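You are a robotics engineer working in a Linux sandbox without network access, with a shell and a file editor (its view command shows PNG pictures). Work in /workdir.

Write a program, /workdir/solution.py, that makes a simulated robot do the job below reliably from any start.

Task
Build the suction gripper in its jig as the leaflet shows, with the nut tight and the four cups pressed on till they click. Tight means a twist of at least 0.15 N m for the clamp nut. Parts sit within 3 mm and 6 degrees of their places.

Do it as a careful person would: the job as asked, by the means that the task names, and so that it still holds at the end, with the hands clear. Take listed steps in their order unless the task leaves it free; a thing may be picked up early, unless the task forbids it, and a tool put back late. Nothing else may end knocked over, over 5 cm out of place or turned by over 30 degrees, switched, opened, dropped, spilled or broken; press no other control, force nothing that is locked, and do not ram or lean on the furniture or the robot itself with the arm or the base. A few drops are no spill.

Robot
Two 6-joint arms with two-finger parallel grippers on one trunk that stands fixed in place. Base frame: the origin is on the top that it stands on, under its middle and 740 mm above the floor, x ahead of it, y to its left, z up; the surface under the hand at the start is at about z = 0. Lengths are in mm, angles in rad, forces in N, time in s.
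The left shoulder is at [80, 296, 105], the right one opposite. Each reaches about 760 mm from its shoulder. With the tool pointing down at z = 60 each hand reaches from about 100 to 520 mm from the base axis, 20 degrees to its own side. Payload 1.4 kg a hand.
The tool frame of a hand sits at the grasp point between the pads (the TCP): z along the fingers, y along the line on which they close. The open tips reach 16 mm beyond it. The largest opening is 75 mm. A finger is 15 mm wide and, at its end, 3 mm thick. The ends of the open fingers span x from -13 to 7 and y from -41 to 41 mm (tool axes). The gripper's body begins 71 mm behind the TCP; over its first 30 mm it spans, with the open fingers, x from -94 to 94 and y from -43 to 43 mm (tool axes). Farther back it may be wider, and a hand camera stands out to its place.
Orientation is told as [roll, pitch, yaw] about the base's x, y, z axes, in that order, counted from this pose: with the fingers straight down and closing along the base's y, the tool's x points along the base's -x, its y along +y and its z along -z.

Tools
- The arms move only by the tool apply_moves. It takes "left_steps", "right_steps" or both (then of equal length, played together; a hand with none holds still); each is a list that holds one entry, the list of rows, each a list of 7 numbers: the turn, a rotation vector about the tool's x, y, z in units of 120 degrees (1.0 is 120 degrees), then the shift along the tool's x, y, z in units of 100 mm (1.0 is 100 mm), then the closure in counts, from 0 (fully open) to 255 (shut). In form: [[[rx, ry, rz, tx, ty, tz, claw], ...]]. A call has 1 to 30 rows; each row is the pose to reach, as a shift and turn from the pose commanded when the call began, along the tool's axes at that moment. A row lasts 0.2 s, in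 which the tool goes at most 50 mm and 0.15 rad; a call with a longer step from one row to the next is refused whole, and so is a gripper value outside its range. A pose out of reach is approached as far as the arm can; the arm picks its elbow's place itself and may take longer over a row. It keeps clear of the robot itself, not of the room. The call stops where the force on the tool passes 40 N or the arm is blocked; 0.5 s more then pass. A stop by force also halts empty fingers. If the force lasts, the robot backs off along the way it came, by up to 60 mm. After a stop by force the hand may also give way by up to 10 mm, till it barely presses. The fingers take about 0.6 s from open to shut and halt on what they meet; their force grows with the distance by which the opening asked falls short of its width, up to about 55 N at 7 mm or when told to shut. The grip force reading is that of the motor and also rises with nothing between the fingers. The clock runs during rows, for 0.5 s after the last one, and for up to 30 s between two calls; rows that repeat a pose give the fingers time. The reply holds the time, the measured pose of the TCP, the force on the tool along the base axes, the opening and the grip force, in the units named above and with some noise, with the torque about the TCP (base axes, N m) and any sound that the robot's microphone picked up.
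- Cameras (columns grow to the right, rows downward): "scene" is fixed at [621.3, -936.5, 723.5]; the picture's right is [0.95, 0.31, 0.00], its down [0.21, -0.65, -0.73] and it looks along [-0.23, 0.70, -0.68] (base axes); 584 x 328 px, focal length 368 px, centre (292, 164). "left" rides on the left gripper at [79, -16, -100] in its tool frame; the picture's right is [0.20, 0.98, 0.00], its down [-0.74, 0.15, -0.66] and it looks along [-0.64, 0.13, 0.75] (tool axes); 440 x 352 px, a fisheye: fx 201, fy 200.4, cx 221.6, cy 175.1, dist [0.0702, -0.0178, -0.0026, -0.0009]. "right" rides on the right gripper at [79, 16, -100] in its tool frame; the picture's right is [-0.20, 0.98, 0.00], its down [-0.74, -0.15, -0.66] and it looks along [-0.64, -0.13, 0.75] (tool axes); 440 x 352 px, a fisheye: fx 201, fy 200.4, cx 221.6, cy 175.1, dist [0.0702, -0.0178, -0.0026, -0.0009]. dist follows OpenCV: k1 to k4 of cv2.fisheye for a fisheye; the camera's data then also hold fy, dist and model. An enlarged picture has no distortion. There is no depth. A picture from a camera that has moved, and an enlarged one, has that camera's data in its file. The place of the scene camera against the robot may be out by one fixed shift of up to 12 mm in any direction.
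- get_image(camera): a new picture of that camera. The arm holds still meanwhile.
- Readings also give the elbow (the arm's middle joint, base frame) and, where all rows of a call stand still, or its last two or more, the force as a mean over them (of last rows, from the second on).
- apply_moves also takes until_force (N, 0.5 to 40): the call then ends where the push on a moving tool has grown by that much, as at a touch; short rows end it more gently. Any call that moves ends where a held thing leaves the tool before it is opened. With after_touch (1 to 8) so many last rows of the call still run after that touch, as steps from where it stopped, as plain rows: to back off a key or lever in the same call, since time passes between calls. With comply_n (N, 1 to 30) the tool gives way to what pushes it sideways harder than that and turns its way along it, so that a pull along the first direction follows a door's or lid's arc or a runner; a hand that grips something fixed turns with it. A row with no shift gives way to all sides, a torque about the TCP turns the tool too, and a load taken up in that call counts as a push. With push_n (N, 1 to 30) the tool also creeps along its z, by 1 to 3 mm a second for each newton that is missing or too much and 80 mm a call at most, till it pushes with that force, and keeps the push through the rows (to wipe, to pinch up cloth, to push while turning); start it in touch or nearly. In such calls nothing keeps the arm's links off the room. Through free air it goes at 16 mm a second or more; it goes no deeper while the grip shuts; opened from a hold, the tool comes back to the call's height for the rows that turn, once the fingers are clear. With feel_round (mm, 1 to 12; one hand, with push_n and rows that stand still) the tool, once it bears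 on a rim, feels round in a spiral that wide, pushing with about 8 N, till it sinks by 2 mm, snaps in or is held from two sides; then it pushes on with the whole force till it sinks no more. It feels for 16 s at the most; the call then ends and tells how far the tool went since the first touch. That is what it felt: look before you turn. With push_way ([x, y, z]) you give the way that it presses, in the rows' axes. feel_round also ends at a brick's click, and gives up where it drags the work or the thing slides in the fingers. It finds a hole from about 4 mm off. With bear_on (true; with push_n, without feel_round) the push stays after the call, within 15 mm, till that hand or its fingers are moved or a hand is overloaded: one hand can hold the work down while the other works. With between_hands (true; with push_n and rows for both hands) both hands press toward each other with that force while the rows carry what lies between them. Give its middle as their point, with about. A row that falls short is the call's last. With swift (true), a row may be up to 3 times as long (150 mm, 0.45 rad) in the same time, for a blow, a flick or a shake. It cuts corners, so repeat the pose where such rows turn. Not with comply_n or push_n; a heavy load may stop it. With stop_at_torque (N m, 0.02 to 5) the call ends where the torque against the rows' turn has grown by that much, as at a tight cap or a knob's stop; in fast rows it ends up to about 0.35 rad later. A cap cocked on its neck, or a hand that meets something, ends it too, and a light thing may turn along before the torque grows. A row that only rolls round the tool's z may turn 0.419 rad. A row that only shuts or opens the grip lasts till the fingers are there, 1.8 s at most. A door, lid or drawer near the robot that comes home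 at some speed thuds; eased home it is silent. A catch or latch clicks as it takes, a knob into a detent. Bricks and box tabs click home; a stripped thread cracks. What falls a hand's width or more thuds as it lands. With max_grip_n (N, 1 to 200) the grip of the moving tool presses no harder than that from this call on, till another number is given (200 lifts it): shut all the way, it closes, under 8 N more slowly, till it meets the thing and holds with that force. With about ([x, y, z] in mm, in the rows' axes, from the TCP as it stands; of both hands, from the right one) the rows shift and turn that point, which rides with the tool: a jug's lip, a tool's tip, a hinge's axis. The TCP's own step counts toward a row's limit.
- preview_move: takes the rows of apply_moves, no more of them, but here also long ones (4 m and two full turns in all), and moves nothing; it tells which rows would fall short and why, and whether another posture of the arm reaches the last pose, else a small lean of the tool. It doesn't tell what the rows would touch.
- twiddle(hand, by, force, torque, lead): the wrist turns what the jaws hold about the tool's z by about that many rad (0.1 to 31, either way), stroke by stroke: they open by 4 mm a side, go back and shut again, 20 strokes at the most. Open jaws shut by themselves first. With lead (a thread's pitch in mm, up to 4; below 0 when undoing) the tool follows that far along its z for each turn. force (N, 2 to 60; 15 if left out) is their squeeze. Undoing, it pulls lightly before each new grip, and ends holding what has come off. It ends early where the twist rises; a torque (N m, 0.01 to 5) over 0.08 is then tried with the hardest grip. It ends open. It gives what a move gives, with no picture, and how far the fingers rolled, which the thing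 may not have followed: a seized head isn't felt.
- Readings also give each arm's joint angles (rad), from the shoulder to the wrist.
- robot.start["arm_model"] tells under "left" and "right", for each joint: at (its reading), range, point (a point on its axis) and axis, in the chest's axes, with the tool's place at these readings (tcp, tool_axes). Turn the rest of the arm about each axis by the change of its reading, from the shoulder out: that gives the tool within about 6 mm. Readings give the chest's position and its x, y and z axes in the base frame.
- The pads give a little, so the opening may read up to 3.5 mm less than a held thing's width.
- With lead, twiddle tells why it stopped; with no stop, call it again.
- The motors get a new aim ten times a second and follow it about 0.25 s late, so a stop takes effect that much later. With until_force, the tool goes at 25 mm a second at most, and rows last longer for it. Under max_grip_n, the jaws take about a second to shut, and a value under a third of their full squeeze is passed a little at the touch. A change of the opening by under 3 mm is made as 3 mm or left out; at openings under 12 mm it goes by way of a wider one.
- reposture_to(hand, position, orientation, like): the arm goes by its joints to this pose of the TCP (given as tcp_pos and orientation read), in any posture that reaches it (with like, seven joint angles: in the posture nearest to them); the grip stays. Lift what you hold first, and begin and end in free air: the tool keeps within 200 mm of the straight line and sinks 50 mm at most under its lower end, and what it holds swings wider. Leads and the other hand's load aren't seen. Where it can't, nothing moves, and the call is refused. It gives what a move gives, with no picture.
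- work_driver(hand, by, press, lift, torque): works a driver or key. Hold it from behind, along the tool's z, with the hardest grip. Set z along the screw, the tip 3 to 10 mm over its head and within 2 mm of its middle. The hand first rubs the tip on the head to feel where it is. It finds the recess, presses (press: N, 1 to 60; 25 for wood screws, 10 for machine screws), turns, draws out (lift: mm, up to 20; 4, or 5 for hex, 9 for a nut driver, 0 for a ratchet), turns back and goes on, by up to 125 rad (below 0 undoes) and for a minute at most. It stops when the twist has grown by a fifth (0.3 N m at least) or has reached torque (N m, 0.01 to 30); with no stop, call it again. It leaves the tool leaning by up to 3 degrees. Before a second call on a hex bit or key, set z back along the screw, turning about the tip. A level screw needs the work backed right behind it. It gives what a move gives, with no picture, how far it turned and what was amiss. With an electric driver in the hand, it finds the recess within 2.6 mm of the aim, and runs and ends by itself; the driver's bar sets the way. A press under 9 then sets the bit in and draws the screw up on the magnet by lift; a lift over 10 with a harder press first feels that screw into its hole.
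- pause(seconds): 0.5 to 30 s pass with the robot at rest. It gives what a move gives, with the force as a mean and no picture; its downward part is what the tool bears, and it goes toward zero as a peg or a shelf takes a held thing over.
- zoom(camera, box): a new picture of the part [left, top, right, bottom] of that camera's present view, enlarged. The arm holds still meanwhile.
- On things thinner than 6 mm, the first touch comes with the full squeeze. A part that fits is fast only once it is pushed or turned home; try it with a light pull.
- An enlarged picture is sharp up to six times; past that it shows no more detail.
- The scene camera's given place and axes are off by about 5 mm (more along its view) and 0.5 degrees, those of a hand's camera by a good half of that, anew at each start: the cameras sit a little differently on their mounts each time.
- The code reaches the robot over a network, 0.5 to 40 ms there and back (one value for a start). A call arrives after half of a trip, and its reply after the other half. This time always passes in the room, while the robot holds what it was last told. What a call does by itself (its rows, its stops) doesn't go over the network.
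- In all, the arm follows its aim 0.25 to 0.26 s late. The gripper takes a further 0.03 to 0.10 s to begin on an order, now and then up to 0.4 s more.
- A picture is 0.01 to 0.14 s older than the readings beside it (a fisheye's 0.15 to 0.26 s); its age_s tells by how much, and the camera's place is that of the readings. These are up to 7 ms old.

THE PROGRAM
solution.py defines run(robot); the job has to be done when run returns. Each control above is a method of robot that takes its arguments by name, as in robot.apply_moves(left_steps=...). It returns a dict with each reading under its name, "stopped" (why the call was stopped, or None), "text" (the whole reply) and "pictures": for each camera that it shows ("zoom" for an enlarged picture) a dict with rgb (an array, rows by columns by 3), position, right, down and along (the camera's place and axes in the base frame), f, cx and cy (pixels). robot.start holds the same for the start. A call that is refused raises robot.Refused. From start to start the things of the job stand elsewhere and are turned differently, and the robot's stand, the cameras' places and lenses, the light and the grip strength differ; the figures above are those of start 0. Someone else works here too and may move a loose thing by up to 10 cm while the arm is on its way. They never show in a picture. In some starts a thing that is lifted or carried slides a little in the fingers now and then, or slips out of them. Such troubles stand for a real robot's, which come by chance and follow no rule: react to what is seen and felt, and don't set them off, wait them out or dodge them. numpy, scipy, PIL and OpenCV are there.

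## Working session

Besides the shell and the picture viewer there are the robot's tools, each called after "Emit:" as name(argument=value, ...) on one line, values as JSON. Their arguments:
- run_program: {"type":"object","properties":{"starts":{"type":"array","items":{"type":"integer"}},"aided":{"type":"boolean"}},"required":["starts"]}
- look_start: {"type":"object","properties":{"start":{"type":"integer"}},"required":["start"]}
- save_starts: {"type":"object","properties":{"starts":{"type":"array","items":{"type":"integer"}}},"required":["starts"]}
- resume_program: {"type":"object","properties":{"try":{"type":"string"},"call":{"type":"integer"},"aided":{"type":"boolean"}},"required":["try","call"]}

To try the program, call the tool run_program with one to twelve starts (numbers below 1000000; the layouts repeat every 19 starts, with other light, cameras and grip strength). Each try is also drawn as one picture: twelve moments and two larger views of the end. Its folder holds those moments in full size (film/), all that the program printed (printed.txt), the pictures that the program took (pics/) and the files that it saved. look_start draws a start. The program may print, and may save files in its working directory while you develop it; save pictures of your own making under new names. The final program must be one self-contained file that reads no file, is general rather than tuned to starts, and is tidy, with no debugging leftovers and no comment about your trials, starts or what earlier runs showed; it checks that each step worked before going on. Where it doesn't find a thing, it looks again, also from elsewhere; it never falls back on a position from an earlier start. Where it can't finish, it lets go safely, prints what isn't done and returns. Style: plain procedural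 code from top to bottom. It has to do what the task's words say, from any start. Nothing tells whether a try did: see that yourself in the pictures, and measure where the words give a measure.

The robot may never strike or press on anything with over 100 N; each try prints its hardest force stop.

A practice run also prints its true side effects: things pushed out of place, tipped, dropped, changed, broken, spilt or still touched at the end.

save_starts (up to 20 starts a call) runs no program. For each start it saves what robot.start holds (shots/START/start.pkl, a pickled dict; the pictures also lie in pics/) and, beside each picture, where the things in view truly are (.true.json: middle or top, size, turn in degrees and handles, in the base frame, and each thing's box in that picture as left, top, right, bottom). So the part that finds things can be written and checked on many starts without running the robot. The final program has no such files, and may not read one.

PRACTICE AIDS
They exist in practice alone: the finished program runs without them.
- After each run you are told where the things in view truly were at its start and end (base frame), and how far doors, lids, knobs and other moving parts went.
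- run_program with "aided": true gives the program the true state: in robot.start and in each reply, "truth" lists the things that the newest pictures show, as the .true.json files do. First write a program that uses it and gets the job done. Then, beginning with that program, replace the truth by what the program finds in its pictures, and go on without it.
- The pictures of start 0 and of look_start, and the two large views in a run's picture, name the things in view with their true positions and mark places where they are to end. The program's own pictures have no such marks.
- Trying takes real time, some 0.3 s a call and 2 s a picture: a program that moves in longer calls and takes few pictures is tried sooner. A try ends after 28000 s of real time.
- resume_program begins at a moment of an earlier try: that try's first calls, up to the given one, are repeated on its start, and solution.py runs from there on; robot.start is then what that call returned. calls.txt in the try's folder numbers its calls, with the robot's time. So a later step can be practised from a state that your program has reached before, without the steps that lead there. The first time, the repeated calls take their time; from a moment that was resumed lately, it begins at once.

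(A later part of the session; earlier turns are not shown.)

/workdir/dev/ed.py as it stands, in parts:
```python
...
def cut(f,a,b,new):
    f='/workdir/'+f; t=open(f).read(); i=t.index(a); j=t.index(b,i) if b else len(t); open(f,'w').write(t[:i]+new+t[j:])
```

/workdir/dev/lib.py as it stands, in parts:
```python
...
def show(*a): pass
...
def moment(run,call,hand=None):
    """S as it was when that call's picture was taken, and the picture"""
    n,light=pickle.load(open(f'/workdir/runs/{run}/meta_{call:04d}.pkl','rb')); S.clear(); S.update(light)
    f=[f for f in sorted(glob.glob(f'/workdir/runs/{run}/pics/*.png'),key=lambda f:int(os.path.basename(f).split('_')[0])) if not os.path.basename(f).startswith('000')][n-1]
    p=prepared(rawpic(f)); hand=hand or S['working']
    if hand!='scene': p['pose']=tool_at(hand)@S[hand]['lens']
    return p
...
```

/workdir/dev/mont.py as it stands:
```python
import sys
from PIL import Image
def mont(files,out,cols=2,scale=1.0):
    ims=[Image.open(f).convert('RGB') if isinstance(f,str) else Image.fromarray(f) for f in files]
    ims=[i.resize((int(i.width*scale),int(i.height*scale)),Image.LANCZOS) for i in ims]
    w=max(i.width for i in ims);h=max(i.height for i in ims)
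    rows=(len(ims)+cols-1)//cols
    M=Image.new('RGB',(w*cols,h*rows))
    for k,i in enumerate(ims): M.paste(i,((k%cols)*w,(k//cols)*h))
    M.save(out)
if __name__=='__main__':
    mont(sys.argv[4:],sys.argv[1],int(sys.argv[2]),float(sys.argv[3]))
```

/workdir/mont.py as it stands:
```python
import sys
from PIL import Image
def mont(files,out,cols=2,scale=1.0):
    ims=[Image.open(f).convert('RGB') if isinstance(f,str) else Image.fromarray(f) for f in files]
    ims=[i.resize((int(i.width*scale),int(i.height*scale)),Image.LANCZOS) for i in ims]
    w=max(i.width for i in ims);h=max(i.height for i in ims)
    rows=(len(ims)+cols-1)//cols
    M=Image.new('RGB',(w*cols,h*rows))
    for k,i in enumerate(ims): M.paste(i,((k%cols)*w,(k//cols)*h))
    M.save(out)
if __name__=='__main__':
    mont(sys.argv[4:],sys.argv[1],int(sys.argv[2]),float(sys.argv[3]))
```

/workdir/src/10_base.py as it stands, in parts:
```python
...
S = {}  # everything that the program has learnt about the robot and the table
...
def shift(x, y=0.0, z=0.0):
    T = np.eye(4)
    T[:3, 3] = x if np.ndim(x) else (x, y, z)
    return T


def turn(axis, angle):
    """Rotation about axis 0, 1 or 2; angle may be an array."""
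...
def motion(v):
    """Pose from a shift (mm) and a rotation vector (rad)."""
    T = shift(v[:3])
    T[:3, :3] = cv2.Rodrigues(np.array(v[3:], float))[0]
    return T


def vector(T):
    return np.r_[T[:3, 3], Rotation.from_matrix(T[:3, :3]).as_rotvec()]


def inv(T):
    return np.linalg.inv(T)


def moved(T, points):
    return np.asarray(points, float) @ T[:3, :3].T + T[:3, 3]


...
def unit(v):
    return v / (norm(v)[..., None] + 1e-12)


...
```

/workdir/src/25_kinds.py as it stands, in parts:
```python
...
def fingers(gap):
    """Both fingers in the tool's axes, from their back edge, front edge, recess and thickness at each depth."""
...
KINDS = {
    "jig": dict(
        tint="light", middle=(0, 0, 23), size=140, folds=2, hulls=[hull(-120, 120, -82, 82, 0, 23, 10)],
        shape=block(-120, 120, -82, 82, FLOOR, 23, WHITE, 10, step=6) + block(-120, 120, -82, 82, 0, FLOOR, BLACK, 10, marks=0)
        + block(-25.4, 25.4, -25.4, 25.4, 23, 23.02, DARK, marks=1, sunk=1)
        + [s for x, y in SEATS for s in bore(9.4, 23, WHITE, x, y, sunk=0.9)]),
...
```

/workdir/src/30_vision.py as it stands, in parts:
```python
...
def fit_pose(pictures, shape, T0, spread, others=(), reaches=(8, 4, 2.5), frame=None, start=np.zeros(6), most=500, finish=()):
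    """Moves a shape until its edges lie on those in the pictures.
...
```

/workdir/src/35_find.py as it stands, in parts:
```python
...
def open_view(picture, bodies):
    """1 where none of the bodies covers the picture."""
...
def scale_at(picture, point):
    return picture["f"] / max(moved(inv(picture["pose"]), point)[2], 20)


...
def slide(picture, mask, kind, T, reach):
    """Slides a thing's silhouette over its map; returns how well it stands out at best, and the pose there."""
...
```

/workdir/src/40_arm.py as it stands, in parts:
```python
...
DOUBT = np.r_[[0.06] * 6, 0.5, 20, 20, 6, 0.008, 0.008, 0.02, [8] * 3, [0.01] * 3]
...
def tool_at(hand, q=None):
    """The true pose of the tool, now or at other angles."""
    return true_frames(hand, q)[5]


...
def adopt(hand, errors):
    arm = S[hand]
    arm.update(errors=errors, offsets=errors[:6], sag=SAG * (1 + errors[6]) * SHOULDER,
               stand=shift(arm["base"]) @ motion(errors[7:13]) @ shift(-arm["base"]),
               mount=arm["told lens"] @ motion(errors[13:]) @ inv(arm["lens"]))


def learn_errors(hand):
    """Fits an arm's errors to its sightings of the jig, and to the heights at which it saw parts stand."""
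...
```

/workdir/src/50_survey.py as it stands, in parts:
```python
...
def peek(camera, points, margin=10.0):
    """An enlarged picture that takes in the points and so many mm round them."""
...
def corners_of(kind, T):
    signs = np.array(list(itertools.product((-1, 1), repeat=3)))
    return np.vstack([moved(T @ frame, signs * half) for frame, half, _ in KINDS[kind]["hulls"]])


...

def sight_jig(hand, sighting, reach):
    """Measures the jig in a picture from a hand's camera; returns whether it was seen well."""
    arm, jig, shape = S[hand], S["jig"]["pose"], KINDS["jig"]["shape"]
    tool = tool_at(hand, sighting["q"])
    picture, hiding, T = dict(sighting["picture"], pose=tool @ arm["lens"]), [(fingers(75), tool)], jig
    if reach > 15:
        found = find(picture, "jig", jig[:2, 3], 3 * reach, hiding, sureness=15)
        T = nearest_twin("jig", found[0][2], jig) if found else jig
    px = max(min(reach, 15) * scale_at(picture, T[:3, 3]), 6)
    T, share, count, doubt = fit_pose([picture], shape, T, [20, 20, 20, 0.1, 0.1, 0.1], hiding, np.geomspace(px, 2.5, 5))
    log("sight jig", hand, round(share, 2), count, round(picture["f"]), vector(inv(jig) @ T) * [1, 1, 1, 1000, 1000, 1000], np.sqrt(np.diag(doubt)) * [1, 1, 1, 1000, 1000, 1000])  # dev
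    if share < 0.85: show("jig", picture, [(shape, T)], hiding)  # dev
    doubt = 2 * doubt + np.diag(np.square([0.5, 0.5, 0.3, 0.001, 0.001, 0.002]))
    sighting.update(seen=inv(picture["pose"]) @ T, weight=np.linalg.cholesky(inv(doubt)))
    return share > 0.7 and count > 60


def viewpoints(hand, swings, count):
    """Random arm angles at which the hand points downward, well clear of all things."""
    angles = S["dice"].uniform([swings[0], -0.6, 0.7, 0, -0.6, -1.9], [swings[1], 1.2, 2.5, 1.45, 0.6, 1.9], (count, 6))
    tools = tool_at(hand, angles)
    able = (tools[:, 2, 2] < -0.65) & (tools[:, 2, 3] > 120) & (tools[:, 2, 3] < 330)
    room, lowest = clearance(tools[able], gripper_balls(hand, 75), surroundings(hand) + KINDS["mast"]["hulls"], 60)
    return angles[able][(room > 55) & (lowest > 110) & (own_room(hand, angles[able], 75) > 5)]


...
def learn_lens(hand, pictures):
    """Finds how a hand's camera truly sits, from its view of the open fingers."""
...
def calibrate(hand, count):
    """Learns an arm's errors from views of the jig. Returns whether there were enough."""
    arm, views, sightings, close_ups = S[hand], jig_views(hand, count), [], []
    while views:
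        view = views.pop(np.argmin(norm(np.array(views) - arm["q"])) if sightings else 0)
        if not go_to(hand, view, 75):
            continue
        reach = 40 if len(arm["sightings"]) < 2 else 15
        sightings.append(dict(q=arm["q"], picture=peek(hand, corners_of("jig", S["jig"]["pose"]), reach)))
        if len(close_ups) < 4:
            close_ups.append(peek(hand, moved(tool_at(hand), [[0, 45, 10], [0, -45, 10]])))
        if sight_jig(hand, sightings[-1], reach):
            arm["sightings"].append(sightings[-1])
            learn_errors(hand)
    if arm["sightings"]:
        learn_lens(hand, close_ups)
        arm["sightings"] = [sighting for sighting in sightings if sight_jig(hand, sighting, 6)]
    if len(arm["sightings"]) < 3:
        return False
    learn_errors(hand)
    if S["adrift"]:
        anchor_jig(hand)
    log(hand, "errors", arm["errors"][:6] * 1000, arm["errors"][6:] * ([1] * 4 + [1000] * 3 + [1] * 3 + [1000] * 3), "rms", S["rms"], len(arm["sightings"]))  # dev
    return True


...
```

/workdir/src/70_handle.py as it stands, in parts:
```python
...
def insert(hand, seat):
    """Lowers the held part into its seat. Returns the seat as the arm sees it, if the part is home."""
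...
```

```bash
cd /workdir && cat src/75_fasten.py src/80_job.py; cat dev/sum.sh dev/lg.sh /tmp/f.sh dev/ed.py; cat dev/lib.py
```

```text
# ---------------------------------------------------------- the nut, the cups

PITCH = 1.25


def circle(hand, seat, height, drop=0.0):
    """Joint angles that take the upright tool clockwise round the nut, as far as the wrist allows."""
    way = seat[:2, 3] - S[hand]["base"][:2]
    turns, hold = np.linspace(-2, 2, 33), GRIPS["nut"]["holds"][0][2]
    tools = np.array([upright(*seat[:2, 3], np.arctan2(way[1], way[0]) - a, seat[2, 3] + hold + height - drop * a / 4)
                      @ DOWN @ shift(-PAD + [1.5, 0, 0]) for a in turns])
    path = angles_for(hand, tools)
    room, _ = clearance(tools, gripper_balls(hand, 45), surroundings(hand, things(state="built") + [S["jig"]]))
    return path[in_range(path, 0.05) & (room > 5)]


def twist_home(hand):
    """Twists the nut with over twice what is asked. Returns whether it stands still under that."""
    arm = S[hand]
    set_gap(hand, 0)
    for _ in range(14):
        q = arm["q"]
        order = q + bearing(hand, PAD, [0, 0, 0], -620)
        send(hand, [*np.linspace(q, order, 3), *[order] * 4])
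        log("   twist", (arm["q"] - q) * 1000, arm["torque"], arm["gap"])  # dev
        tight = abs(arm["q"][5] - q[5]) < 0.012 and abs(arm["torque"][2]) > 0.2 and holding(hand)
        if tight or arm["q"][5] > 1.9:
            break
    send(hand, [arm["q"]] * 2)
    return tight


def tighten(hand, seat):
    """Screws the held nut down, stroke by stroke. Returns whether it is tight."""
    arm, height, snug = S[hand], THREAD, False
    for _ in range(20):
        if snug and twist_home(hand):
            return True
        set_gap(hand, 0, 18)
        if not holding(hand):
            return False
        path, heading, before = circle(hand, seat, height + 0.5, PITCH * 4 / (2 * np.pi)), yaw_of(tool_at(hand)), len(S["heard"])
        follow(hand, np.vstack([arm["q"], path[path[:, 5] > arm["q"][5] + 0.05]]), lead=bearing(hand, PAD, [0, 0, -2]), stop_at_torque=0.2)
        height = max(height - PITCH * ((heading - yaw_of(tool_at(hand)) + 0.3) % (2 * np.pi) - 0.3) / (2 * np.pi), 0)
        snug = "torque grew" in S["heard"][before:] or height == 0
        log("   stroke", round(height, 1), snug, arm["gap"], moved(inv(seat) @ tool_at(hand), PAD), arm["torque"])  # dev
        if not snug or arm["q"][5] > 1.3:
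            set_gap(hand, 42)
            path = circle(hand, seat, height + 0.5)[::-1]
            follow(hand, np.vstack([arm["q"], path[path[:, 5] < arm["q"][5]]]))
    return False


def press_home(hand, since):
    """Pushes the held cup down, harder each time. Returns whether it has clicked."""
    arm = S[hand]
    for push in (19, 26, 32, 36):
        q = arm["q"]
        down = q + lag(q, SHOULDER) + bearing(hand, arm["grip"][:3, 3], [0, 0, -push])
        send(hand, [*np.linspace(q, down, 4)[1:], down, down, *np.linspace(down, q, 3)[1:], q])
        if re.search("snap|click", S["heard"][since:]):
            return True
    return False


# ------------------------------------------------------------------ the job

def seats():
    """Each part's place in the jig, in the leaflet's order; of two like places, the farther one comes first."""
    jig, base = S["front"], S[S["main"]]["base"]
    posts = sorted(SEATS, key=lambda xy: -norm(moved(jig, [*xy, 0]) - base))
    order = [("hub", 0, 0, FLOOR), *[("stem", x, y, FLOOR) for x, y in posts], ("long arm", 0, 0, 32.5), ("short arm", 0, 0, 32.5),
             ("ejector", 0, 0, 48.5), ("nut", 0, 0, 70.5), *[("spring", x, y, 48.5) for x, y in posts], *[("cup", x, y, 72.5) for x, y in posts]]
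    return [(kind, jig @ shift(x, y, z)) for kind, x, y, z in order]


def fit_in(hand, seat):
    """Seats the held part, makes it fast if it needs that, and lets go. Returns whether it sits there."""
    arm, thing, since = S[hand], S[hand]["load"], len(S["heard"])
    seen = insert(hand, seat)
    if seen is None or (thing["kind"] == "nut" and not tighten(hand, seen)) or (thing["kind"] == "cup" and not press_home(hand, since)):
        return False
    let_go(hand, "built", nearest_twin(thing["kind"], seat, seen))
    if not inspect(hand, thing): log("INSPECT FAILED")  # dev
    return True


def unload(hand):
    """Frees a hand after a step that failed: it sets its part down, or strikes it off if that has been dropped."""
    arm, thing = S[hand], S[hand]["load"]
    log("UNLOAD", thing["kind"], arm["gap"])  # dev
    checkpoint("unload")  # dev
    rise(hand, max(110 - tool_at(hand)[2, 3], GRIPS[thing["kind"]]["entry"] + 15))
    for place in resting_places(thing, 6)[0]:
        if not holding(hand) or put(hand, place):
            break
    if arm["load"] and not holding(hand):
        thing["pose"], arm["load"] = tool_at(hand), None
        forget(thing)
        set_gap(hand, 75)
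        if S.get("strict"): raise Stop  # dev


def bring(kind, seat):
    """Brings one part to its seat. Returns whether it is there."""
    for _ in range(10):
        if not things(kind, "loose"):
            search([kind])
        loose = sorted(things(kind, "loose"), key=lambda thing: norm(thing["pose"][:2, 3] - S[S["main"]]["base"][:2]))
        thing, step = next(((thing, step) for thing in loose for step in [plan(thing, seat)] if step), (None, None))
        if step is None:
            return False
        hand, grasp, place = step
        if not pick(hand, thing, grasp):
            thing["failures"].append(hand)
            continue
        checkpoint("held " + kind)  # dev
        if place is not None:
            put(hand, place)
        elif fit_in(hand, seat):
            return True
        if S[hand]["load"]:
            unload(hand)
    return False
#!/bin/bash
# sum.sh run [n]: notable lines of every start of a run
for d in /workdir/runs/$1_*; do echo "== $(basename $d) $(tail -1 $d/log.txt | awk '{print $1"s real",$2"s"}') $(tail -1 $d/printed.txt | cut -c1-100)"
grep -h "INSPECT\|UNLOAD\|FORGET\|HEARD\|RESYNC\|no way\|NOT HELD\|anchor\|to \[\|LOST\|SLID" $d/log.txt | grep -v "heard: snap\|torque grew" | sed 's/  */ /g; s/^ //' | cut -d' ' -f3- | cut -c1-140 | uniq -f1 | head -${2:-8}; done
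#!/bin/bash
# lg.sh run from-pattern [n]
awk "/$2/{p=1} p" /workdir/runs/$1/log.txt | grep -v "sight jig\|stock\|add \|relocate\|checkpoint" | sed 's/  */ /g; s/\[ /[/g' | cut -d' ' -f${4:-4}- | cut -c1-170 | head -${3:-60}
f () 
{ 
    awk -v a=$2 -v b=$3 '{n=substr($3,2)+0} n>=a&&n<=b' runs/037_start$1/log.txt | grep -v "checkpoint\|relocate\| loose \| jig \|stock" | sed 's/  */ /g; s/\[ /[/g; s/^ //' | cut -d' ' -f3- | cut -c1-${4:-150}
}
g () 
{ 
    awk -v a=$2 -v b=$3 '{n=substr($3,2)+0} n>=a&&n<=b' runs/037_start$1/log.txt | grep "$4" | sed 's/  */ /g; s/\[ /[/g; s/^ //' | cut -d' ' -f3- | cut -c1-${5:-110}
}
def sub(f,a,b,n=1):
    f='/workdir/'+f; t=open(f).read(); assert t.count(a)>=1,(f,a); open(f,'w').write(t.replace(a,b) if n==0 else t.replace(a,b,n))
def cut(f,a,b,new):
    f='/workdir/'+f; t=open(f).read(); i=t.index(a); j=t.index(b,i) if b else len(t); open(f,'w').write(t[:i]+new+t[j:])
import glob,pickle,json,sys,os,time
for _f in sorted(glob.glob('/workdir/src/*.py')): exec(compile(open(_f).read(),_f,'exec'))
def log(*a): print(*a)
def show(*a): pass
def data(*a): pass
def milli(T): return vector(T) * [1, 1, 1, 1000, 1000, 1000]
from PIL import Image
sys.path.insert(0,'/workdir/dev')
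from mont import mont
np.set_printoptions(precision=2,suppress=True,linewidth=200)
for _h,_y in (('left',300),('right',-300)): S.setdefault(_h,{})['base']=np.array([60,_y,105.])
def loadpic(f):
    p=json.load(open(f[:-4]+'.json')); p['rgb']=np.array(Image.open(f).convert('RGB')); return prepared(p)
def gam(im): return (255*(im/255.)**0.65).astype(np.uint8)
def overlay(p,bodies,others=(),k=2):
    im=cv2.resize(gam(p['rgb']),None,fx=k,fy=k,interpolation=cv2.INTER_CUBIC)
    for i,(sh,T) in enumerate(bodies):
        pts,n,ch=outline(p,sh,T,list(others)+[b for j,b in enumerate(bodies) if j!=i],2000,True)
        if not len(pts): continue
        uv=pixels(p,moved(T,pts)); off,st=matches(p,uv,n,None,2.5)
        for u,o,s in zip(uv,off,st):
            cv2.circle(im,tuple((((u+.5)*k-.5)*16).round().astype(int)),20,(0,255,0) if abs(o)<1.2 and s>1.8 else (255,0,255),-1,cv2.LINE_AA,4)
    return im
def readT(r,h):
    T=np.eye(4); T[:3,:3]=Rotation.from_euler('xyz',r[h+'_orientation']).as_matrix()
    return shift(r[h+'_tcp_pos'])@T@DOWN
def cost(views,reach=3):
    tot=0;n=0
    for p,sh,T,others in views:
        pts,nr,ch=outline(p,sh,T,others,2000)
        if not len(pts): continue
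        off,st=matches(p,pixels(p,moved(T,pts)),nr,ch,reach)
        tot+=np.sum(np.where(st>1.5,1-np.exp(-(off/(reach/2.5))**2),1)); n+=len(pts)
    return tot/n
def descend(f,x,steps,rounds=6,shrink=.6):
    x=np.array(x,float); steps=np.array(steps,float)*np.ones(len(x)); best=f(x)
    for r in range(rounds):
        for i in range(len(x)):
            if not steps[i]: continue
            for s in (1,-1):
                moved_=False
                while True:
                    y=x.copy(); y[i]+=s*steps[i]; c=f(y)
                    if c<best: best,x,moved_=c,y,True
                    else: break
                if moved_: break
        steps*=shrink
    return x,best
def rawpic(f):
    p=json.load(open(f[:-4]+'.json')); p['rgb']=np.array(Image.open(f).convert('RGB')); return p
class Replay:
    """gives back the pictures of a run from call n on"""
    def __init__(m,run,n): m.files=[f for f in sorted(glob.glob(f'/workdir/runs/{run}/pics/*.png')) if int(os.path.basename(f).split('_')[0])>=n]
    def get_image(m,camera): return dict(pictures={camera:rawpic(m.files.pop(0))})
    def zoom(m,**k): return dict(pictures=dict(zoom=rawpic(m.files.pop(0))))
def state(run,n=None):
    f=sorted(glob.glob(f'/workdir/runs/{run}/state_*.pkl'))[-1] if n is None else f'/workdir/runs/{run}/state_{n:04d}.pkl'
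    S.clear(); S.update(pickle.load(open(f,'rb')))
def moment(run,call,hand=None):
    """S as it was when that call's picture was taken, and the picture"""
    n,light=pickle.load(open(f'/workdir/runs/{run}/meta_{call:04d}.pkl','rb')); S.clear(); S.update(light)
    f=[f for f in sorted(glob.glob(f'/workdir/runs/{run}/pics/*.png'),key=lambda f:int(os.path.basename(f).split('_')[0])) if not os.path.basename(f).startswith('000')][n-1]
    p=prepared(rawpic(f)); hand=hand or S['working']
    if hand!='scene': p['pose']=tool_at(hand)@S[hand]['lens']
    return p
def records(run,kind=None):
    f=open(f'/workdir/runs/{run}/data.pkl','rb'); R=[]
    try:
        while True: R.append(pickle.load(f))
    except EOFError: return [r for r in R if kind in (None,r[1])]
from scipy.spatial import cKDTree
def pts_of(sh): E=np.vstack([s['edges'] for s in sh]); return E[:,:3]-E[:,12:]*[0,0,1]
def fit_dims(make,x0,sd,views,reaches=(6,5,4,3,3,2.5)):
    """views: [picture, T, hiding, spread]; refines T in place, returns params"""
    x=np.array(x0,float); sd=np.ones(len(x))*sd; x0=x.copy()
    for reach in reaches:
        sh=make(*x); E=pts_of(sh); tree=cKDTree(E)
        dE=[]
        for i in range(len(x)):
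            y=x.copy(); y[i]+=1e-5; dE.append((pts_of(make(*y))-E)/1e-5)
        H=np.diag(1/sd**2); g=(x-x0)/sd**2; tot=[]
        for v in views:
            p,T,hid,spread=v
            T=v[1]=fit_pose([p],sh,T,spread,hid,(),finish=(reach,))[0]
            pts,n,_=outline(p,sh,T,hid,faint=True); uv=pixels(p,moved(T,pts)); off,st=matches(p,uv,n,None,reach); idx=tree.query(pts)[1]
            Jx=np.array([np.sum((pixels(p,moved(T,pts+0.01*d[idx]))-uv)*n,1)/0.01 for d in dE])
            Jp=np.array([np.sum((pixels(p,moved(T@motion(e),pts))-uv)*n,1)/e.sum() for e in np.diag([.01]*3+[1e-4]*3)])
            w=np.clip((st-1)/3,0,1)/(1+(off/(0.35*reach))**2)**2
            A=np.linalg.inv((Jp*w)@Jp.T+np.diag(1/np.square(spread))); B=(Jx*w)@Jp.T
            H+=(Jx*w)@Jx.T-B@A@B.T; g+=(Jx*w)@-off-B@A@((Jp*w)@-off); tot.append(((abs(off)<1.2)&(st>1.8)).mean())
        x=x-np.linalg.solve(H,g)
    print('dims',x.round(2).tolist(),'+-',np.sqrt(np.diag(np.linalg.inv(H))).round(2).tolist(),'share',np.round(tot,2))
    return x
def loose_view(run,call):
    p=moment(run,call); hand=S['working']; axis=rays_through(p,np.array(p['size'])/2.)
    th=min(things(state='loose'),key=lambda t:-unit(middle_of(t)-p['pose'][:3,3])@axis); kind=th['kind']
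    hiding=bodies(hand,but=[th])
    T=on_table(settle_on_table(p,kind,slide(p,open_view(p,hiding),kind,th['pose'],15)[1],hiding,3,1)[0]); px=scale_at(p,T[:3,3])
    T=fit_pose([p],KINDS[kind]['shape'],T,[4,4,4,.004,.004,.05],hiding,(1.5*px,),shift(moved(T,KINDS[kind]['middle'])),finish=np.geomspace(1.2*px,2.5,4))[0]
    return kind,[p,T,hiding,[3,3,3,.002,.002,.02]]
def held_view(run,call):
    p=moment(run,call); hand=S['working']; arm=S[hand]; tool=tool_at(hand); kind=arm['load']['kind']; hiding=bodies(hand,but=[arm['load']])
    T=fit_pose([p],KINDS[kind]['shape'],tool@arm['grip'],[5,1,5,.015,.04,.02],hiding,(),tool@shift(PAD),finish=(12,8,5,3,2.5))[0]
    return kind,[p,T,hiding,[3,3,3,.02,.02,.02]]
def calls(run,pat): return [int(l.split('#')[1].split()[0]) for l in open(f'/workdir/runs/{run}/log.txt') if re.search(pat,l)]
def sheet(ims,cols=3,size=440):
    ims=[cv2.resize(i,(size,size),interpolation=cv2.INTER_AREA) for i in ims]; ims+=[ims[0]*0]*(-len(ims)%cols)
    cv2.imwrite('/tmp/m.png',np.vstack([np.hstack(ims[i:i+cols]) for i in range(0,len(ims),cols)])[...,::-1])
```

```bash
cd /workdir && grep -h "sight jig\|lens\|views\|errors\|^.* jig scene" runs/037_start51/log.txt | sed 's/  */ /g; s/\[ /[/g' | cut -c1-170; ls runs/037_start51/*.jpg; nproc
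```

```text
 23 10 #16 jig scene [(np.float64(1.0), np.float32(0.6832552)), (np.float64(0.1308411214953271), np.float32(0.35042763)), (np.float64(0.07860262008733625), np.float32(0.2
 69 10 #16 views 184
 80 37 #21 sight jig left 0.14 37 455 [70.03 32.65 6.97 25.96 15.88 -1295.34] [0.39 1.11 0.97 6.63 9.04 8.26]
 84 40 #24 sight jig left 0.22 70 290 [25.11 27.06 6.18 -64.98 -50.59 -1512.72] [1.36 0.75 1.22 8.61 6.17 3.59]
 88 44 #27 sight jig left 0.6 189 331 [-12.41 18.79 25.69 8.61 71.69 74.37] [0.57 0.76 0.65 3.6 3.16 3.07]
 91 47 #30 sight jig left 0.12 27 356 [-178.15 26.96 10.73 12.64 29.51 396.85] [3.53 3.21 2.27 22.13 16.38 26.64]
 95 54 #32 sight jig left 0.14 32 257 [53.38 29.82 10.83 -9.36 -29.26 22.83] [1.21 0.42 0.79 14.86 8.27 5.59]
 98 58 #34 sight jig left 0.22 65 390 [0.26 37.74 -22.42 -32.08 40.5 1630.11] [0.23 0.9 0.67 5.99 6.98 4.71]
 100 60 #36 sight jig left 1.0 259 301 [-8.78 0.04 23.49 29.57 57.97 62.66] [0.22 0.2 0.33 2.65 1.82 1.29]
 101 60 #36 lens left [0.39 0.7 0.61 0.71 0.71 0.69 0.69 0.69 0.71] 0.6639784946236559 [0.81 1.43 -1.41 -3.91 0.48 0.93]
 101 60 #36 sight jig left 0.51 132 455 [-0.09 10.33 5.89 17.82 19.55 9.86] [1.24 0.59 1.07 6.33 4.16 5.68]
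 102 60 #36 sight jig left 0.58 183 290 [-0.01 4.09 3.79 40.66 3.22 -8.21] [0.28 0.56 0.53 3.58 2.52 1.8 ]
 102 60 #36 sight jig left 0.59 185 331 [1.3 -5.16 8.81 42.45 -1. -9.41] [0.62 0.89 0.83 4.25 3.42 2.96]
 102 60 #36 sight jig left 0.37 88 356 [2.71 -11.12 10.65 29.51 26.46 3.86] [0.85 1.19 1.1 9.12 5.41 6.33]
 102 60 #36 sight jig left 1.0 251 257 [-0.25 12.24 7.85 20.87 23.98 13.46] [0.22 0.07 0.16 2. 1.45 1.19]
 102 60 #36 sight jig left 0.25 65 390 [6.5 3.1 8.53 21.15 23.66 -1.05] [1.01 0.78 2.51 10.97 19.24 7.26]
 102 60 #36 sight jig left 1.0 259 301 [-0.03 0.05 -0.07 0.36 0.47 0.32] [0.22 0.2 0.33 2.65 1.82 1.29]
runs/037_start51/v0021_jig.jpg
runs/037_start51/v0024_jig.jpg
runs/037_start51/v0027_jig.jpg
runs/037_start51/v0030_jig.jpg
runs/037_start51/v0032_jig.jpg
runs/037_start51/v0034_jig.jpg
runs/037_start51/v0036_jig.jpg
runs/037_start51/v0036_lens.jpg
2
```

```bash
cd /workdir && python3 dev/mont.py /tmp/m.png 4 0.6 runs/037_start51/v0021_jig.jpg runs/037_start51/v0024_jig.jpg runs/037_start51/v0027_jig.jpg runs/037_start51/v0030_jig.jpg runs/037_start51/v0032_jig.jpg runs/037_start51/v0034_jig.jpg runs/037_start51/v0036_jig.jpg runs/037_start51/v0036_lens.jpg; ls runs/037_start51 | head -40 | tr '\n' ' '
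```

```text
calls.txt data.pkl film film.png log.txt meta_0005.pkl meta_0006.pkl meta_0007.pkl meta_0008.pkl meta_0009.pkl meta_0010.pkl meta_0011.pkl meta_0012.pkl meta_0013.pkl meta_0014.pkl meta_0015.pkl meta_0016.pkl meta_0020.pkl meta_0021.pkl meta_0023.pkl meta_0024.pkl meta_0026.pkl meta_0027.pkl meta_0029.pkl meta_0030.pkl meta_0032.pkl meta_0034.pkl meta_0036.pkl pics printed.txt solution.py v0021_jig.jpg v0024_jig.jpg v0027_jig.jpg v0030_jig.jpg v0032_jig.jpg v0034_jig.jpg v0036_jig.jpg v0036_lens.jpg 
```

View /tmp/m.png

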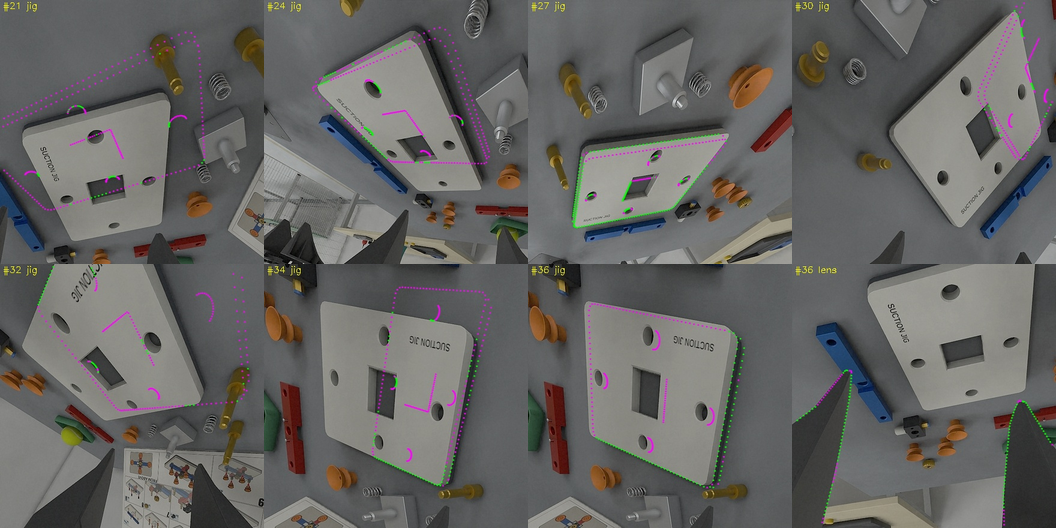

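```bash
cd /workdir && cat > /tmp/e1.py <<'EOF'
import sys; sys.path.insert(0,'/workdir/dev')
from ed import *
cut('src/50_survey.py','def sight_jig(','def viewpoints(','''def jig_guesses(picture, hiding):
    """Where the jig may be in a picture from a camera that is turned and shifted by more than is known; the likeliest first."""
    jig, eye, mask, guesses = S["jig"]["pose"], picture["pose"][:3, 3], open_view(picture, hiding), []
    for yaw, farther in itertools.product((-0.12, 0, 0.12), (-0.14, -0.07, 0, 0.07, 0.14)):
        T = shift(farther * (jig[:3, 3] - eye)) @ jig @ turn(2, yaw)
        standing, P = slide(picture, mask, "jig", T, 70)
        swing = np.cross(*[unit(moved(pose, KINDS["jig"]["middle"]) - eye) for pose in (T, P)])
        guesses.append((standing, shift(eye) @ motion([0, 0, 0, *swing]) @ shift(-eye) @ T))
    return [T for _, T in sorted(guesses, key=lambda guess: -guess[0])]


def sight_jig(hand, sighting):
    """Measures the jig in a picture from a hand's camera; returns whether it was seen well."""
    arm, jig, shape = S[hand], S["jig"]["pose"], KINDS["jig"]["shape"]
    tool = tool_at(hand, sighting["q"])
    picture, hiding = dict(sighting["picture"], pose=tool @ arm["lens"]), [(fingers(75), tool)]

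    def fitted(T, reach):
        reaches = np.geomspace(max(reach * scale_at(picture, T[:3, 3]), 6), 2.5, 6)
        return fit_pose([picture], shape, T, [20, 20, 20, 0.1, 0.1, 0.1], hiding, reaches)

    best = fitted(picture["pose"] @ sighting["seen"], 4) if "seen" in sighting else fitted(jig, 10)
    for T in [jig, *jig_guesses(picture, hiding)[:4]] if best[1] < 0.85 else []:
        if best[1] < 0.85:
            best = max(best, fitted(T, 15), fitted(T, 7), key=lambda fit: fit[1])
    T, share, count, doubt = best
    log("sight jig", hand, round(share, 2), count, round(picture["f"]), vector(inv(jig) @ T) * [1, 1, 1, 1000, 1000, 1000], np.sqrt(np.diag(doubt)) * [1, 1, 1, 1000, 1000, 1000])  # dev
    if share < 0.85: show("jig", picture, [(shape, T)], hiding)  # dev
    doubt = 2 * doubt + np.diag(np.square([0.5, 0.5, 0.3, 0.001, 0.001, 0.002]))
    sighting.update(seen=inv(picture["pose"]) @ T, weight=np.linalg.cholesky(inv(doubt)))
    return share > 0.75 and count > 60


''')
cut('src/50_survey.py','        reach = 40 if len(arm["sightings"]) < 2','    if len(arm["sightings"]) < 3:','''        margin = 50 if len(arm["sightings"]) < 2 else 15
        sightings.append(dict(q=arm["q"], picture=peek(hand, corners_of("jig", S["jig"]["pose"]), margin)))
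        if len(close_ups) < 4:
            close_ups.append(peek(hand, moved(tool_at(hand), [[0, 45, 10], [0, -45, 10]])))
        if sight_jig(hand, sightings[-1]):
            arm["sightings"].append(sightings[-1])
            learn_errors(hand)
    if arm["sightings"]:
        learn_lens(hand, close_ups)
        arm["sightings"] = [sighting for sighting in sightings if sight_jig(hand, sighting)]
''')
EOF
python3 /tmp/e1.py
cat > /tmp/t1.py <<'EOF'
exec(open('/workdir/dev/lib.py').read())
out=[]
def log(*a): out.append(a)
rng=np.random.default_rng(1)
for run in sys.argv[2:]:
    cs=[]
    L=[l for l in open(f'/workdir/runs/{run}/log.txt') if 'sight jig' in l]
    seen=set(); res=[]
    t0=time.time()
    for l in L:
        c=int(l.split('#')[1].split()[0]); hand=l.split('sight jig ')[1].split()[0]
        if c in seen: continue
        seen.add(c)
        if os.path.exists(f'/workdir/runs/{run}/meta_{c-1:04d}.pkl'): c-=1
        p=moment(run,c,hand)
        e=np.zeros(19) if sys.argv[1]=='0' else rng.normal(size=19)*DOUBT*float(sys.argv[1])
        if sys.argv[1]!='0': e[7:13]=0
        adopt(hand,e)
        ok=sight_jig(hand,dict(q=S[hand]['q'],picture=p)); res.append(out[-1][2])
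    print(run,np.array(res),round((time.time()-t0)/len(res),1))
EOF
ls -d runs/03[4-7]* | tr '\n' ' '; python3 /tmp/t1.py 0 037_start51 037_start45 037_start40 037_start43
```

```text
runs/034_start7 runs/035_start40 runs/035_start41 runs/035_start42 runs/035_start45 runs/037_start39 runs/037_start40 runs/037_start41 runs/037_start42 runs/037_start43 runs/037_start45 runs/037_start51 runs/037_start52 037_start51 [1. 1. 1. 1. 1. 1. 1.] 0.9
037_start45 [1.   1.   0.95 1.   1.   0.98 1.   1.   0.99 0.99 1.   1.   1.   1.   0.99 0.99 0.99] 0.7
037_start40 [0.98 0.98 0.98 0.99 1.   0.98 1.   1.   1.   1.   0.95 0.99 1.   0.99 0.99 1.   0.99] 0.9
037_start43 [1.   1.   1.   0.99 0.99 0.99 1.   1.   1.   1.   1.   1.   1.   1.   1.   0.99 1.  ] 0.9
```

```bash
cd /workdir && (python3 /tmp/t1.py 0.6 037_start39 037_start41 037_start51 > /tmp/o1 &  python3 /tmp/t1.py 0.6 037_start42 037_start52; wait; cat /tmp/o1); source /tmp/f.sh; f 45 150 172 | tail -14; ls runs/037_start45/v01[67]*
```

```text
037_start42 [0.99 1.   1.   0.99 0.98 1.   1.   1.   0.99 1.   1.   1.   1.   1.   1.   1.   0.84] 1.7
037_start52 [0.99 0.94 1.   0.92 0.93 1.   0.95 0.99 0.92 0.99 0.98 0.99 1.   1.   1.   1.   0.97] 1.2
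037_start39 [1.   1.   1.   1.   1.   1.   1.   1.   1.   1.   0.99 1.   0.99 1.   1.   0.99 1.  ] 1.5
037_start41 [1.   1.   0.99 0.98 1.   0.99 1.   1.   1.   1.   0.99 1.   0.99 0.99 0.29 1.   1.  ] 1.2
037_start51 [1. 1. 1. 1. 1. 1. 1.] 1.1
#159 in hand 0.86 [0.46 -0.27 0.84 -4.26 14.92 0.99] 710
#159 miss 1.57
#162 settle [0.8, 1.0, 0.6] [0.85 -3.22 1.16 1.41 3.16 2.58]
#163 in hand 0.85 [-0.03 0.04 -0.04 -0.55 -0.05 0.05] 708
#163 miss 0.46
#163 hover [1.59 -0.58 17.96 -1.22 -14.66 0.61] [2.3 0.4 -0.2]
#164 sunk [-0.18 0.45 9.12 3.34 9.75 2.53] [-2.6 -1.3 -0.1]
#165 wiggled [0.79 0.27 2.47 5.77 17.93 0.53] [-1.7 -0.8 1.6]
#166 down [1.01 0.12 -1.61 -0.04 -5.81 0.52] [5.2 0.4 2.7]
#170 inspect stem 0.22 41 [-0.16 -0.13 -0.58 2.18 -2.68 0.14]
#170 INSPECT FAILED
#170 plan stem [210.48 74.64] right cost 0.2 tilt 12 to None
#172 lost spring [(0.34, array([-127.45, -11.75])), (0.17, array([31.06, 48.29])), (0.1, array([87.88, -18.13])), (0.09, array([100.65, 0.4 ]))]
#172 lost spring [(0.36, array([0.53, 6.17])), (0.34, array([-65.65, 65.8 ])), (0.17, array([88.1 , 86.24]))]
runs/037_start45/v0163_aim_stem.jpg
runs/037_start45/v0170_inspect_stem.jpg
runs/037_start45/v0172_spring.jpg
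runs/037_start45/v0173_measure_stem.jpg
runs/037_start45/v0173_stem.jpg
```

```bash
cd /workdir && python3 dev/mont.py /tmp/m.png 2 1 runs/037_start45/v0163_aim_stem.jpg runs/037_start45/v0170_inspect_stem.jpg; grep -h " inspect " runs/03[57]_*/log.txt | sed 's/.*inspect //; s/  */ /g; s/\[ /[/; s/ arm/_arm/' | tr -d '[]' | awk '{k=$1; n[k]++; s[k]=s[k]" "$2; z[k]=z[k]" "sprintf("%.1f",$6); r[k]=r[k]" "sprintf("%.1f",sqrt($4*$4+$5*$5))} END{for(k in n){print k,"share",s[k]; print "   z",z[k]; print "   r",r[k]}}' | cut -c1-260
```

```text
nut share  0.8 0.83 0.82 0.77 0.78 0.79 0.86
   z  0.4 1.0 0.7 0.8 1.0 0.0 0.8
   r  0.4 0.3 0.2 0.3 0.6 0.3 0.4
ejector share  0.9 0.87 0.94 0.88 0.88 0.89 0.81 0.87
   z  -0.5 -1.3 -0.5 -0.8 -1.2 -0.7 -1.2 -0.8
   r  0.1 0.6 0.2 0.5 0.6 0.4 0.1 0.2
long_arm share  0.96 0.95 0.95 0.82 0.92 0.93 0.94 0.97 0.97 0.79
   z  -1.0 -1.1 -1.6 -0.6 -0.6 -0.8 -0.4 -1.0 -1.4 -1.0
   r  0.2 0.3 0.6 0.3 0.2 0.4 0.2 0.7 0.9 0.4
hub share  0.79 0.91 0.8 0.8 0.89 0.9 0.79 0.77 0.8 0.83
   z  -0.8 -1.1 -1.1 -1.0 -0.9 -1.0 -0.7 -0.9 -0.9 -0.8
   r  0.6 1.5 1.3 1.5 1.0 0.9 0.6 1.3 0.9 0.6
cup share  0.96 1.0 0.69 0.85 0.87 0.93 0.85 0.84 0.88 0.75 0.67 0.79
   z  0.6 0.3 0.8 1.1 0.6 0.5 1.3 0.8 1.0 1.0 0.6 0.9
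   r  0.3 0.5 0.3 0.2 0.1 0.5 0.2 0.2 0.2 0.5 0.4 0.3
spring share  0.98 0.93 0.85 0.73 0.93 0.89 0.79 0.82 0.81 0.69 0.91 0.78 0.94 0.73 0.95 0.81 0.79 0.95
   z  -0.8 -0.9 -0.6 0.2 -0.5 0.2 0.2 0.3 -0.1 -0.2 -0.5 0.2 -0.8 -0.3 -0.7 -0.2 0.2 -0.5
   r  0.2 0.2 0.2 0.2 0.2 0.2 0.4 0.2 0.3 0.3 0.2 0.3 0.1 0.6 0.3 0.3 0.2 0.7
short_arm share  0.89 0.87 0.82 0.84 0.86 0.79 0.96 0.93 0.96 0.8
   z  -0.8 -1.1 -0.4 -0.8 -0.7 -0.8 -0.6 -1.3 -1.4 -0.9
   r  0.4 0.1 0.2 0.2 0.7 0.2 0.2 0.3 0.5 0.2
stem share  0.97 0.95 0.95 0.96 0.92 0.96 0.98 0.96 0.92 0.89 0.9 0.9 0.85 0.98 0.89 0.95 0.94 0.95 0.94 0.95 0.93 0.96 0.97 0.95 0.89 0.89 0.91 0.91 0.92 0.93 0.94 0.95 0.91 0.22 0.92 0.94 0.98 0.94 0.91 0.93
   z  -0.3 -0.0 -0.1 0.3 -0.6 -0.5 -0.7 -0.0 -0.5 -0.6 0.3 0.0 -0.4 -0.8 -0.7 -0.1 -0.1 -0.3 -0.2 0.3 -0.6 -0.1 -0.2 -0.2 -0.1 -0.8 0.5 0.0 -0.4 -0.3 -0.1 0.1 -0.7 -0.6 -0.4 -0.3 0.2 -0.0 -0.1 0.5
   r  0.3 0.3 0.9 0.3 0.1 0.6 0.8 0.2 0.7 0.7 0.3 0.5 0.2 0.7 0.7 0.2 0.3 0.1 1.5 0.2 0.4 0.3 0.1 0.3 0.1 0.8 0.2 0.4 0.2 0.8 1.0 0.3 0.7 0.2 0.9 0.9 0.3 0.3 1.1 0.3
```

View /tmp/m.png

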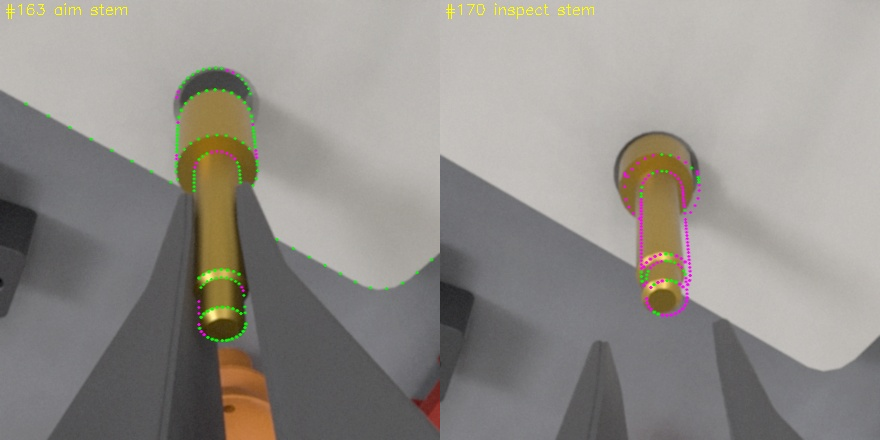

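```bash
cd /workdir && for d in runs/035_* runs/037_*; do echo -n "$(basename $d): "; grep -h "in hand" $d/log.txt | sed 's/  */ /g; s/\[ /[/' | tr -d '[]' | awk '{n++; if ($6<0.6 || sqrt($7*$7+$9*$9)>1.5) printf "%s(%.2f %.1f %.1f %d) ", $3,$6,$7,$9,$11} END{print "of",n}' | cut -c1-330; done; grep -h "grip\|slid\|slip" runs/037_start43/printed.txt | head
```

```text
035_start40: #305(0.90 -1.6 0.6 -3) of 22
035_start41: #226(0.63 1.9 -1.0 4) #232(0.98 2.4 -0.8 -10) of 20
035_start42: of 19
035_start45: of 
037_start39: #318(0.91 0.8 -1.6 0) #379(0.84 1.5 -1.1 -6) of 25
037_start40: #259(0.88 -1.4 0.8 -3) #296(0.87 -2.0 -0.6 -13) #406(0.65 -2.5 2.1 -18) #453(0.78 -1.1 1.3 -12) #508(0.88 -1.5 1.5 -25) #556(0.55 -0.0 0.0 0) #562(0.55 0.0 0.0 0) #566(0.57 0.0 0.0 0) #645(0.53 -0.7 1.7 0) #648(0.54 0.0 -0.1 -1) #650(0.54 0.1 -0.1 -1) of 64
037_start41: #366(0.89 1.2 -2.0 -9) #463(0.59 -0.0 -0.0 0) #514(0.29 -0.0 -0.0 0) #519(0.37 -0.0 -0.0 0) #525(0.32 0.0 0.0 0) #527(0.40 -0.0 -0.0 0) #530(0.36 -0.0 -0.0 0) #536(0.33 -0.0 -0.0 0) #538(0.40 -0.0 -0.0 0) #541(0.39 -0.0 -0.0 0) of 56
037_start42: #223(0.84 1.6 0.7 0) #511(0.78 -2.0 1.2 2) of 33
037_start43: #90(0.28 -0.1 -0.1 0) #96(0.27 -0.1 -0.1 0) #99(0.31 -0.1 -0.1 0) #105(0.29 0.1 0.1 0) #107(0.30 -0.0 -0.1 0) #113(0.30 0.0 -0.1 0) #118(0.32 0.1 -0.0 0) #121(0.31 0.1 0.0 0) #124(0.31 0.0 -0.1 0) #130(0.26 0.1 0.0 0) #133(0.28 0.1 0.0 0) #139(0.28 -0.0 -0.1 0) #141(0.27 0.0 -0.1 0) #146(0.29 0.1 -0.0 0) #148(0.29 0.1 0.0 0) #15
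037_start45: #107(0.66 -0.8 2.1 15) #110(0.75 1.6 -2.0 -5) #229(0.88 -0.9 1.9 -12) #257(0.58 -0.6 0.6 18) #319(0.83 1.4 -0.9 -7) of 25
037_start51: of 
037_start52: #272(0.87 -1.8 0.1 -2) #492(0.79 -1.0 1.1 -6) #546(0.58 -0.0 -0.1 0) #583(0.59 0.1 -0.2 15) #587(0.58 0.1 0.0 -1) #593(0.57 0.1 0.0 -1) #619(0.56 0.1 -0.0 0) of 45
```

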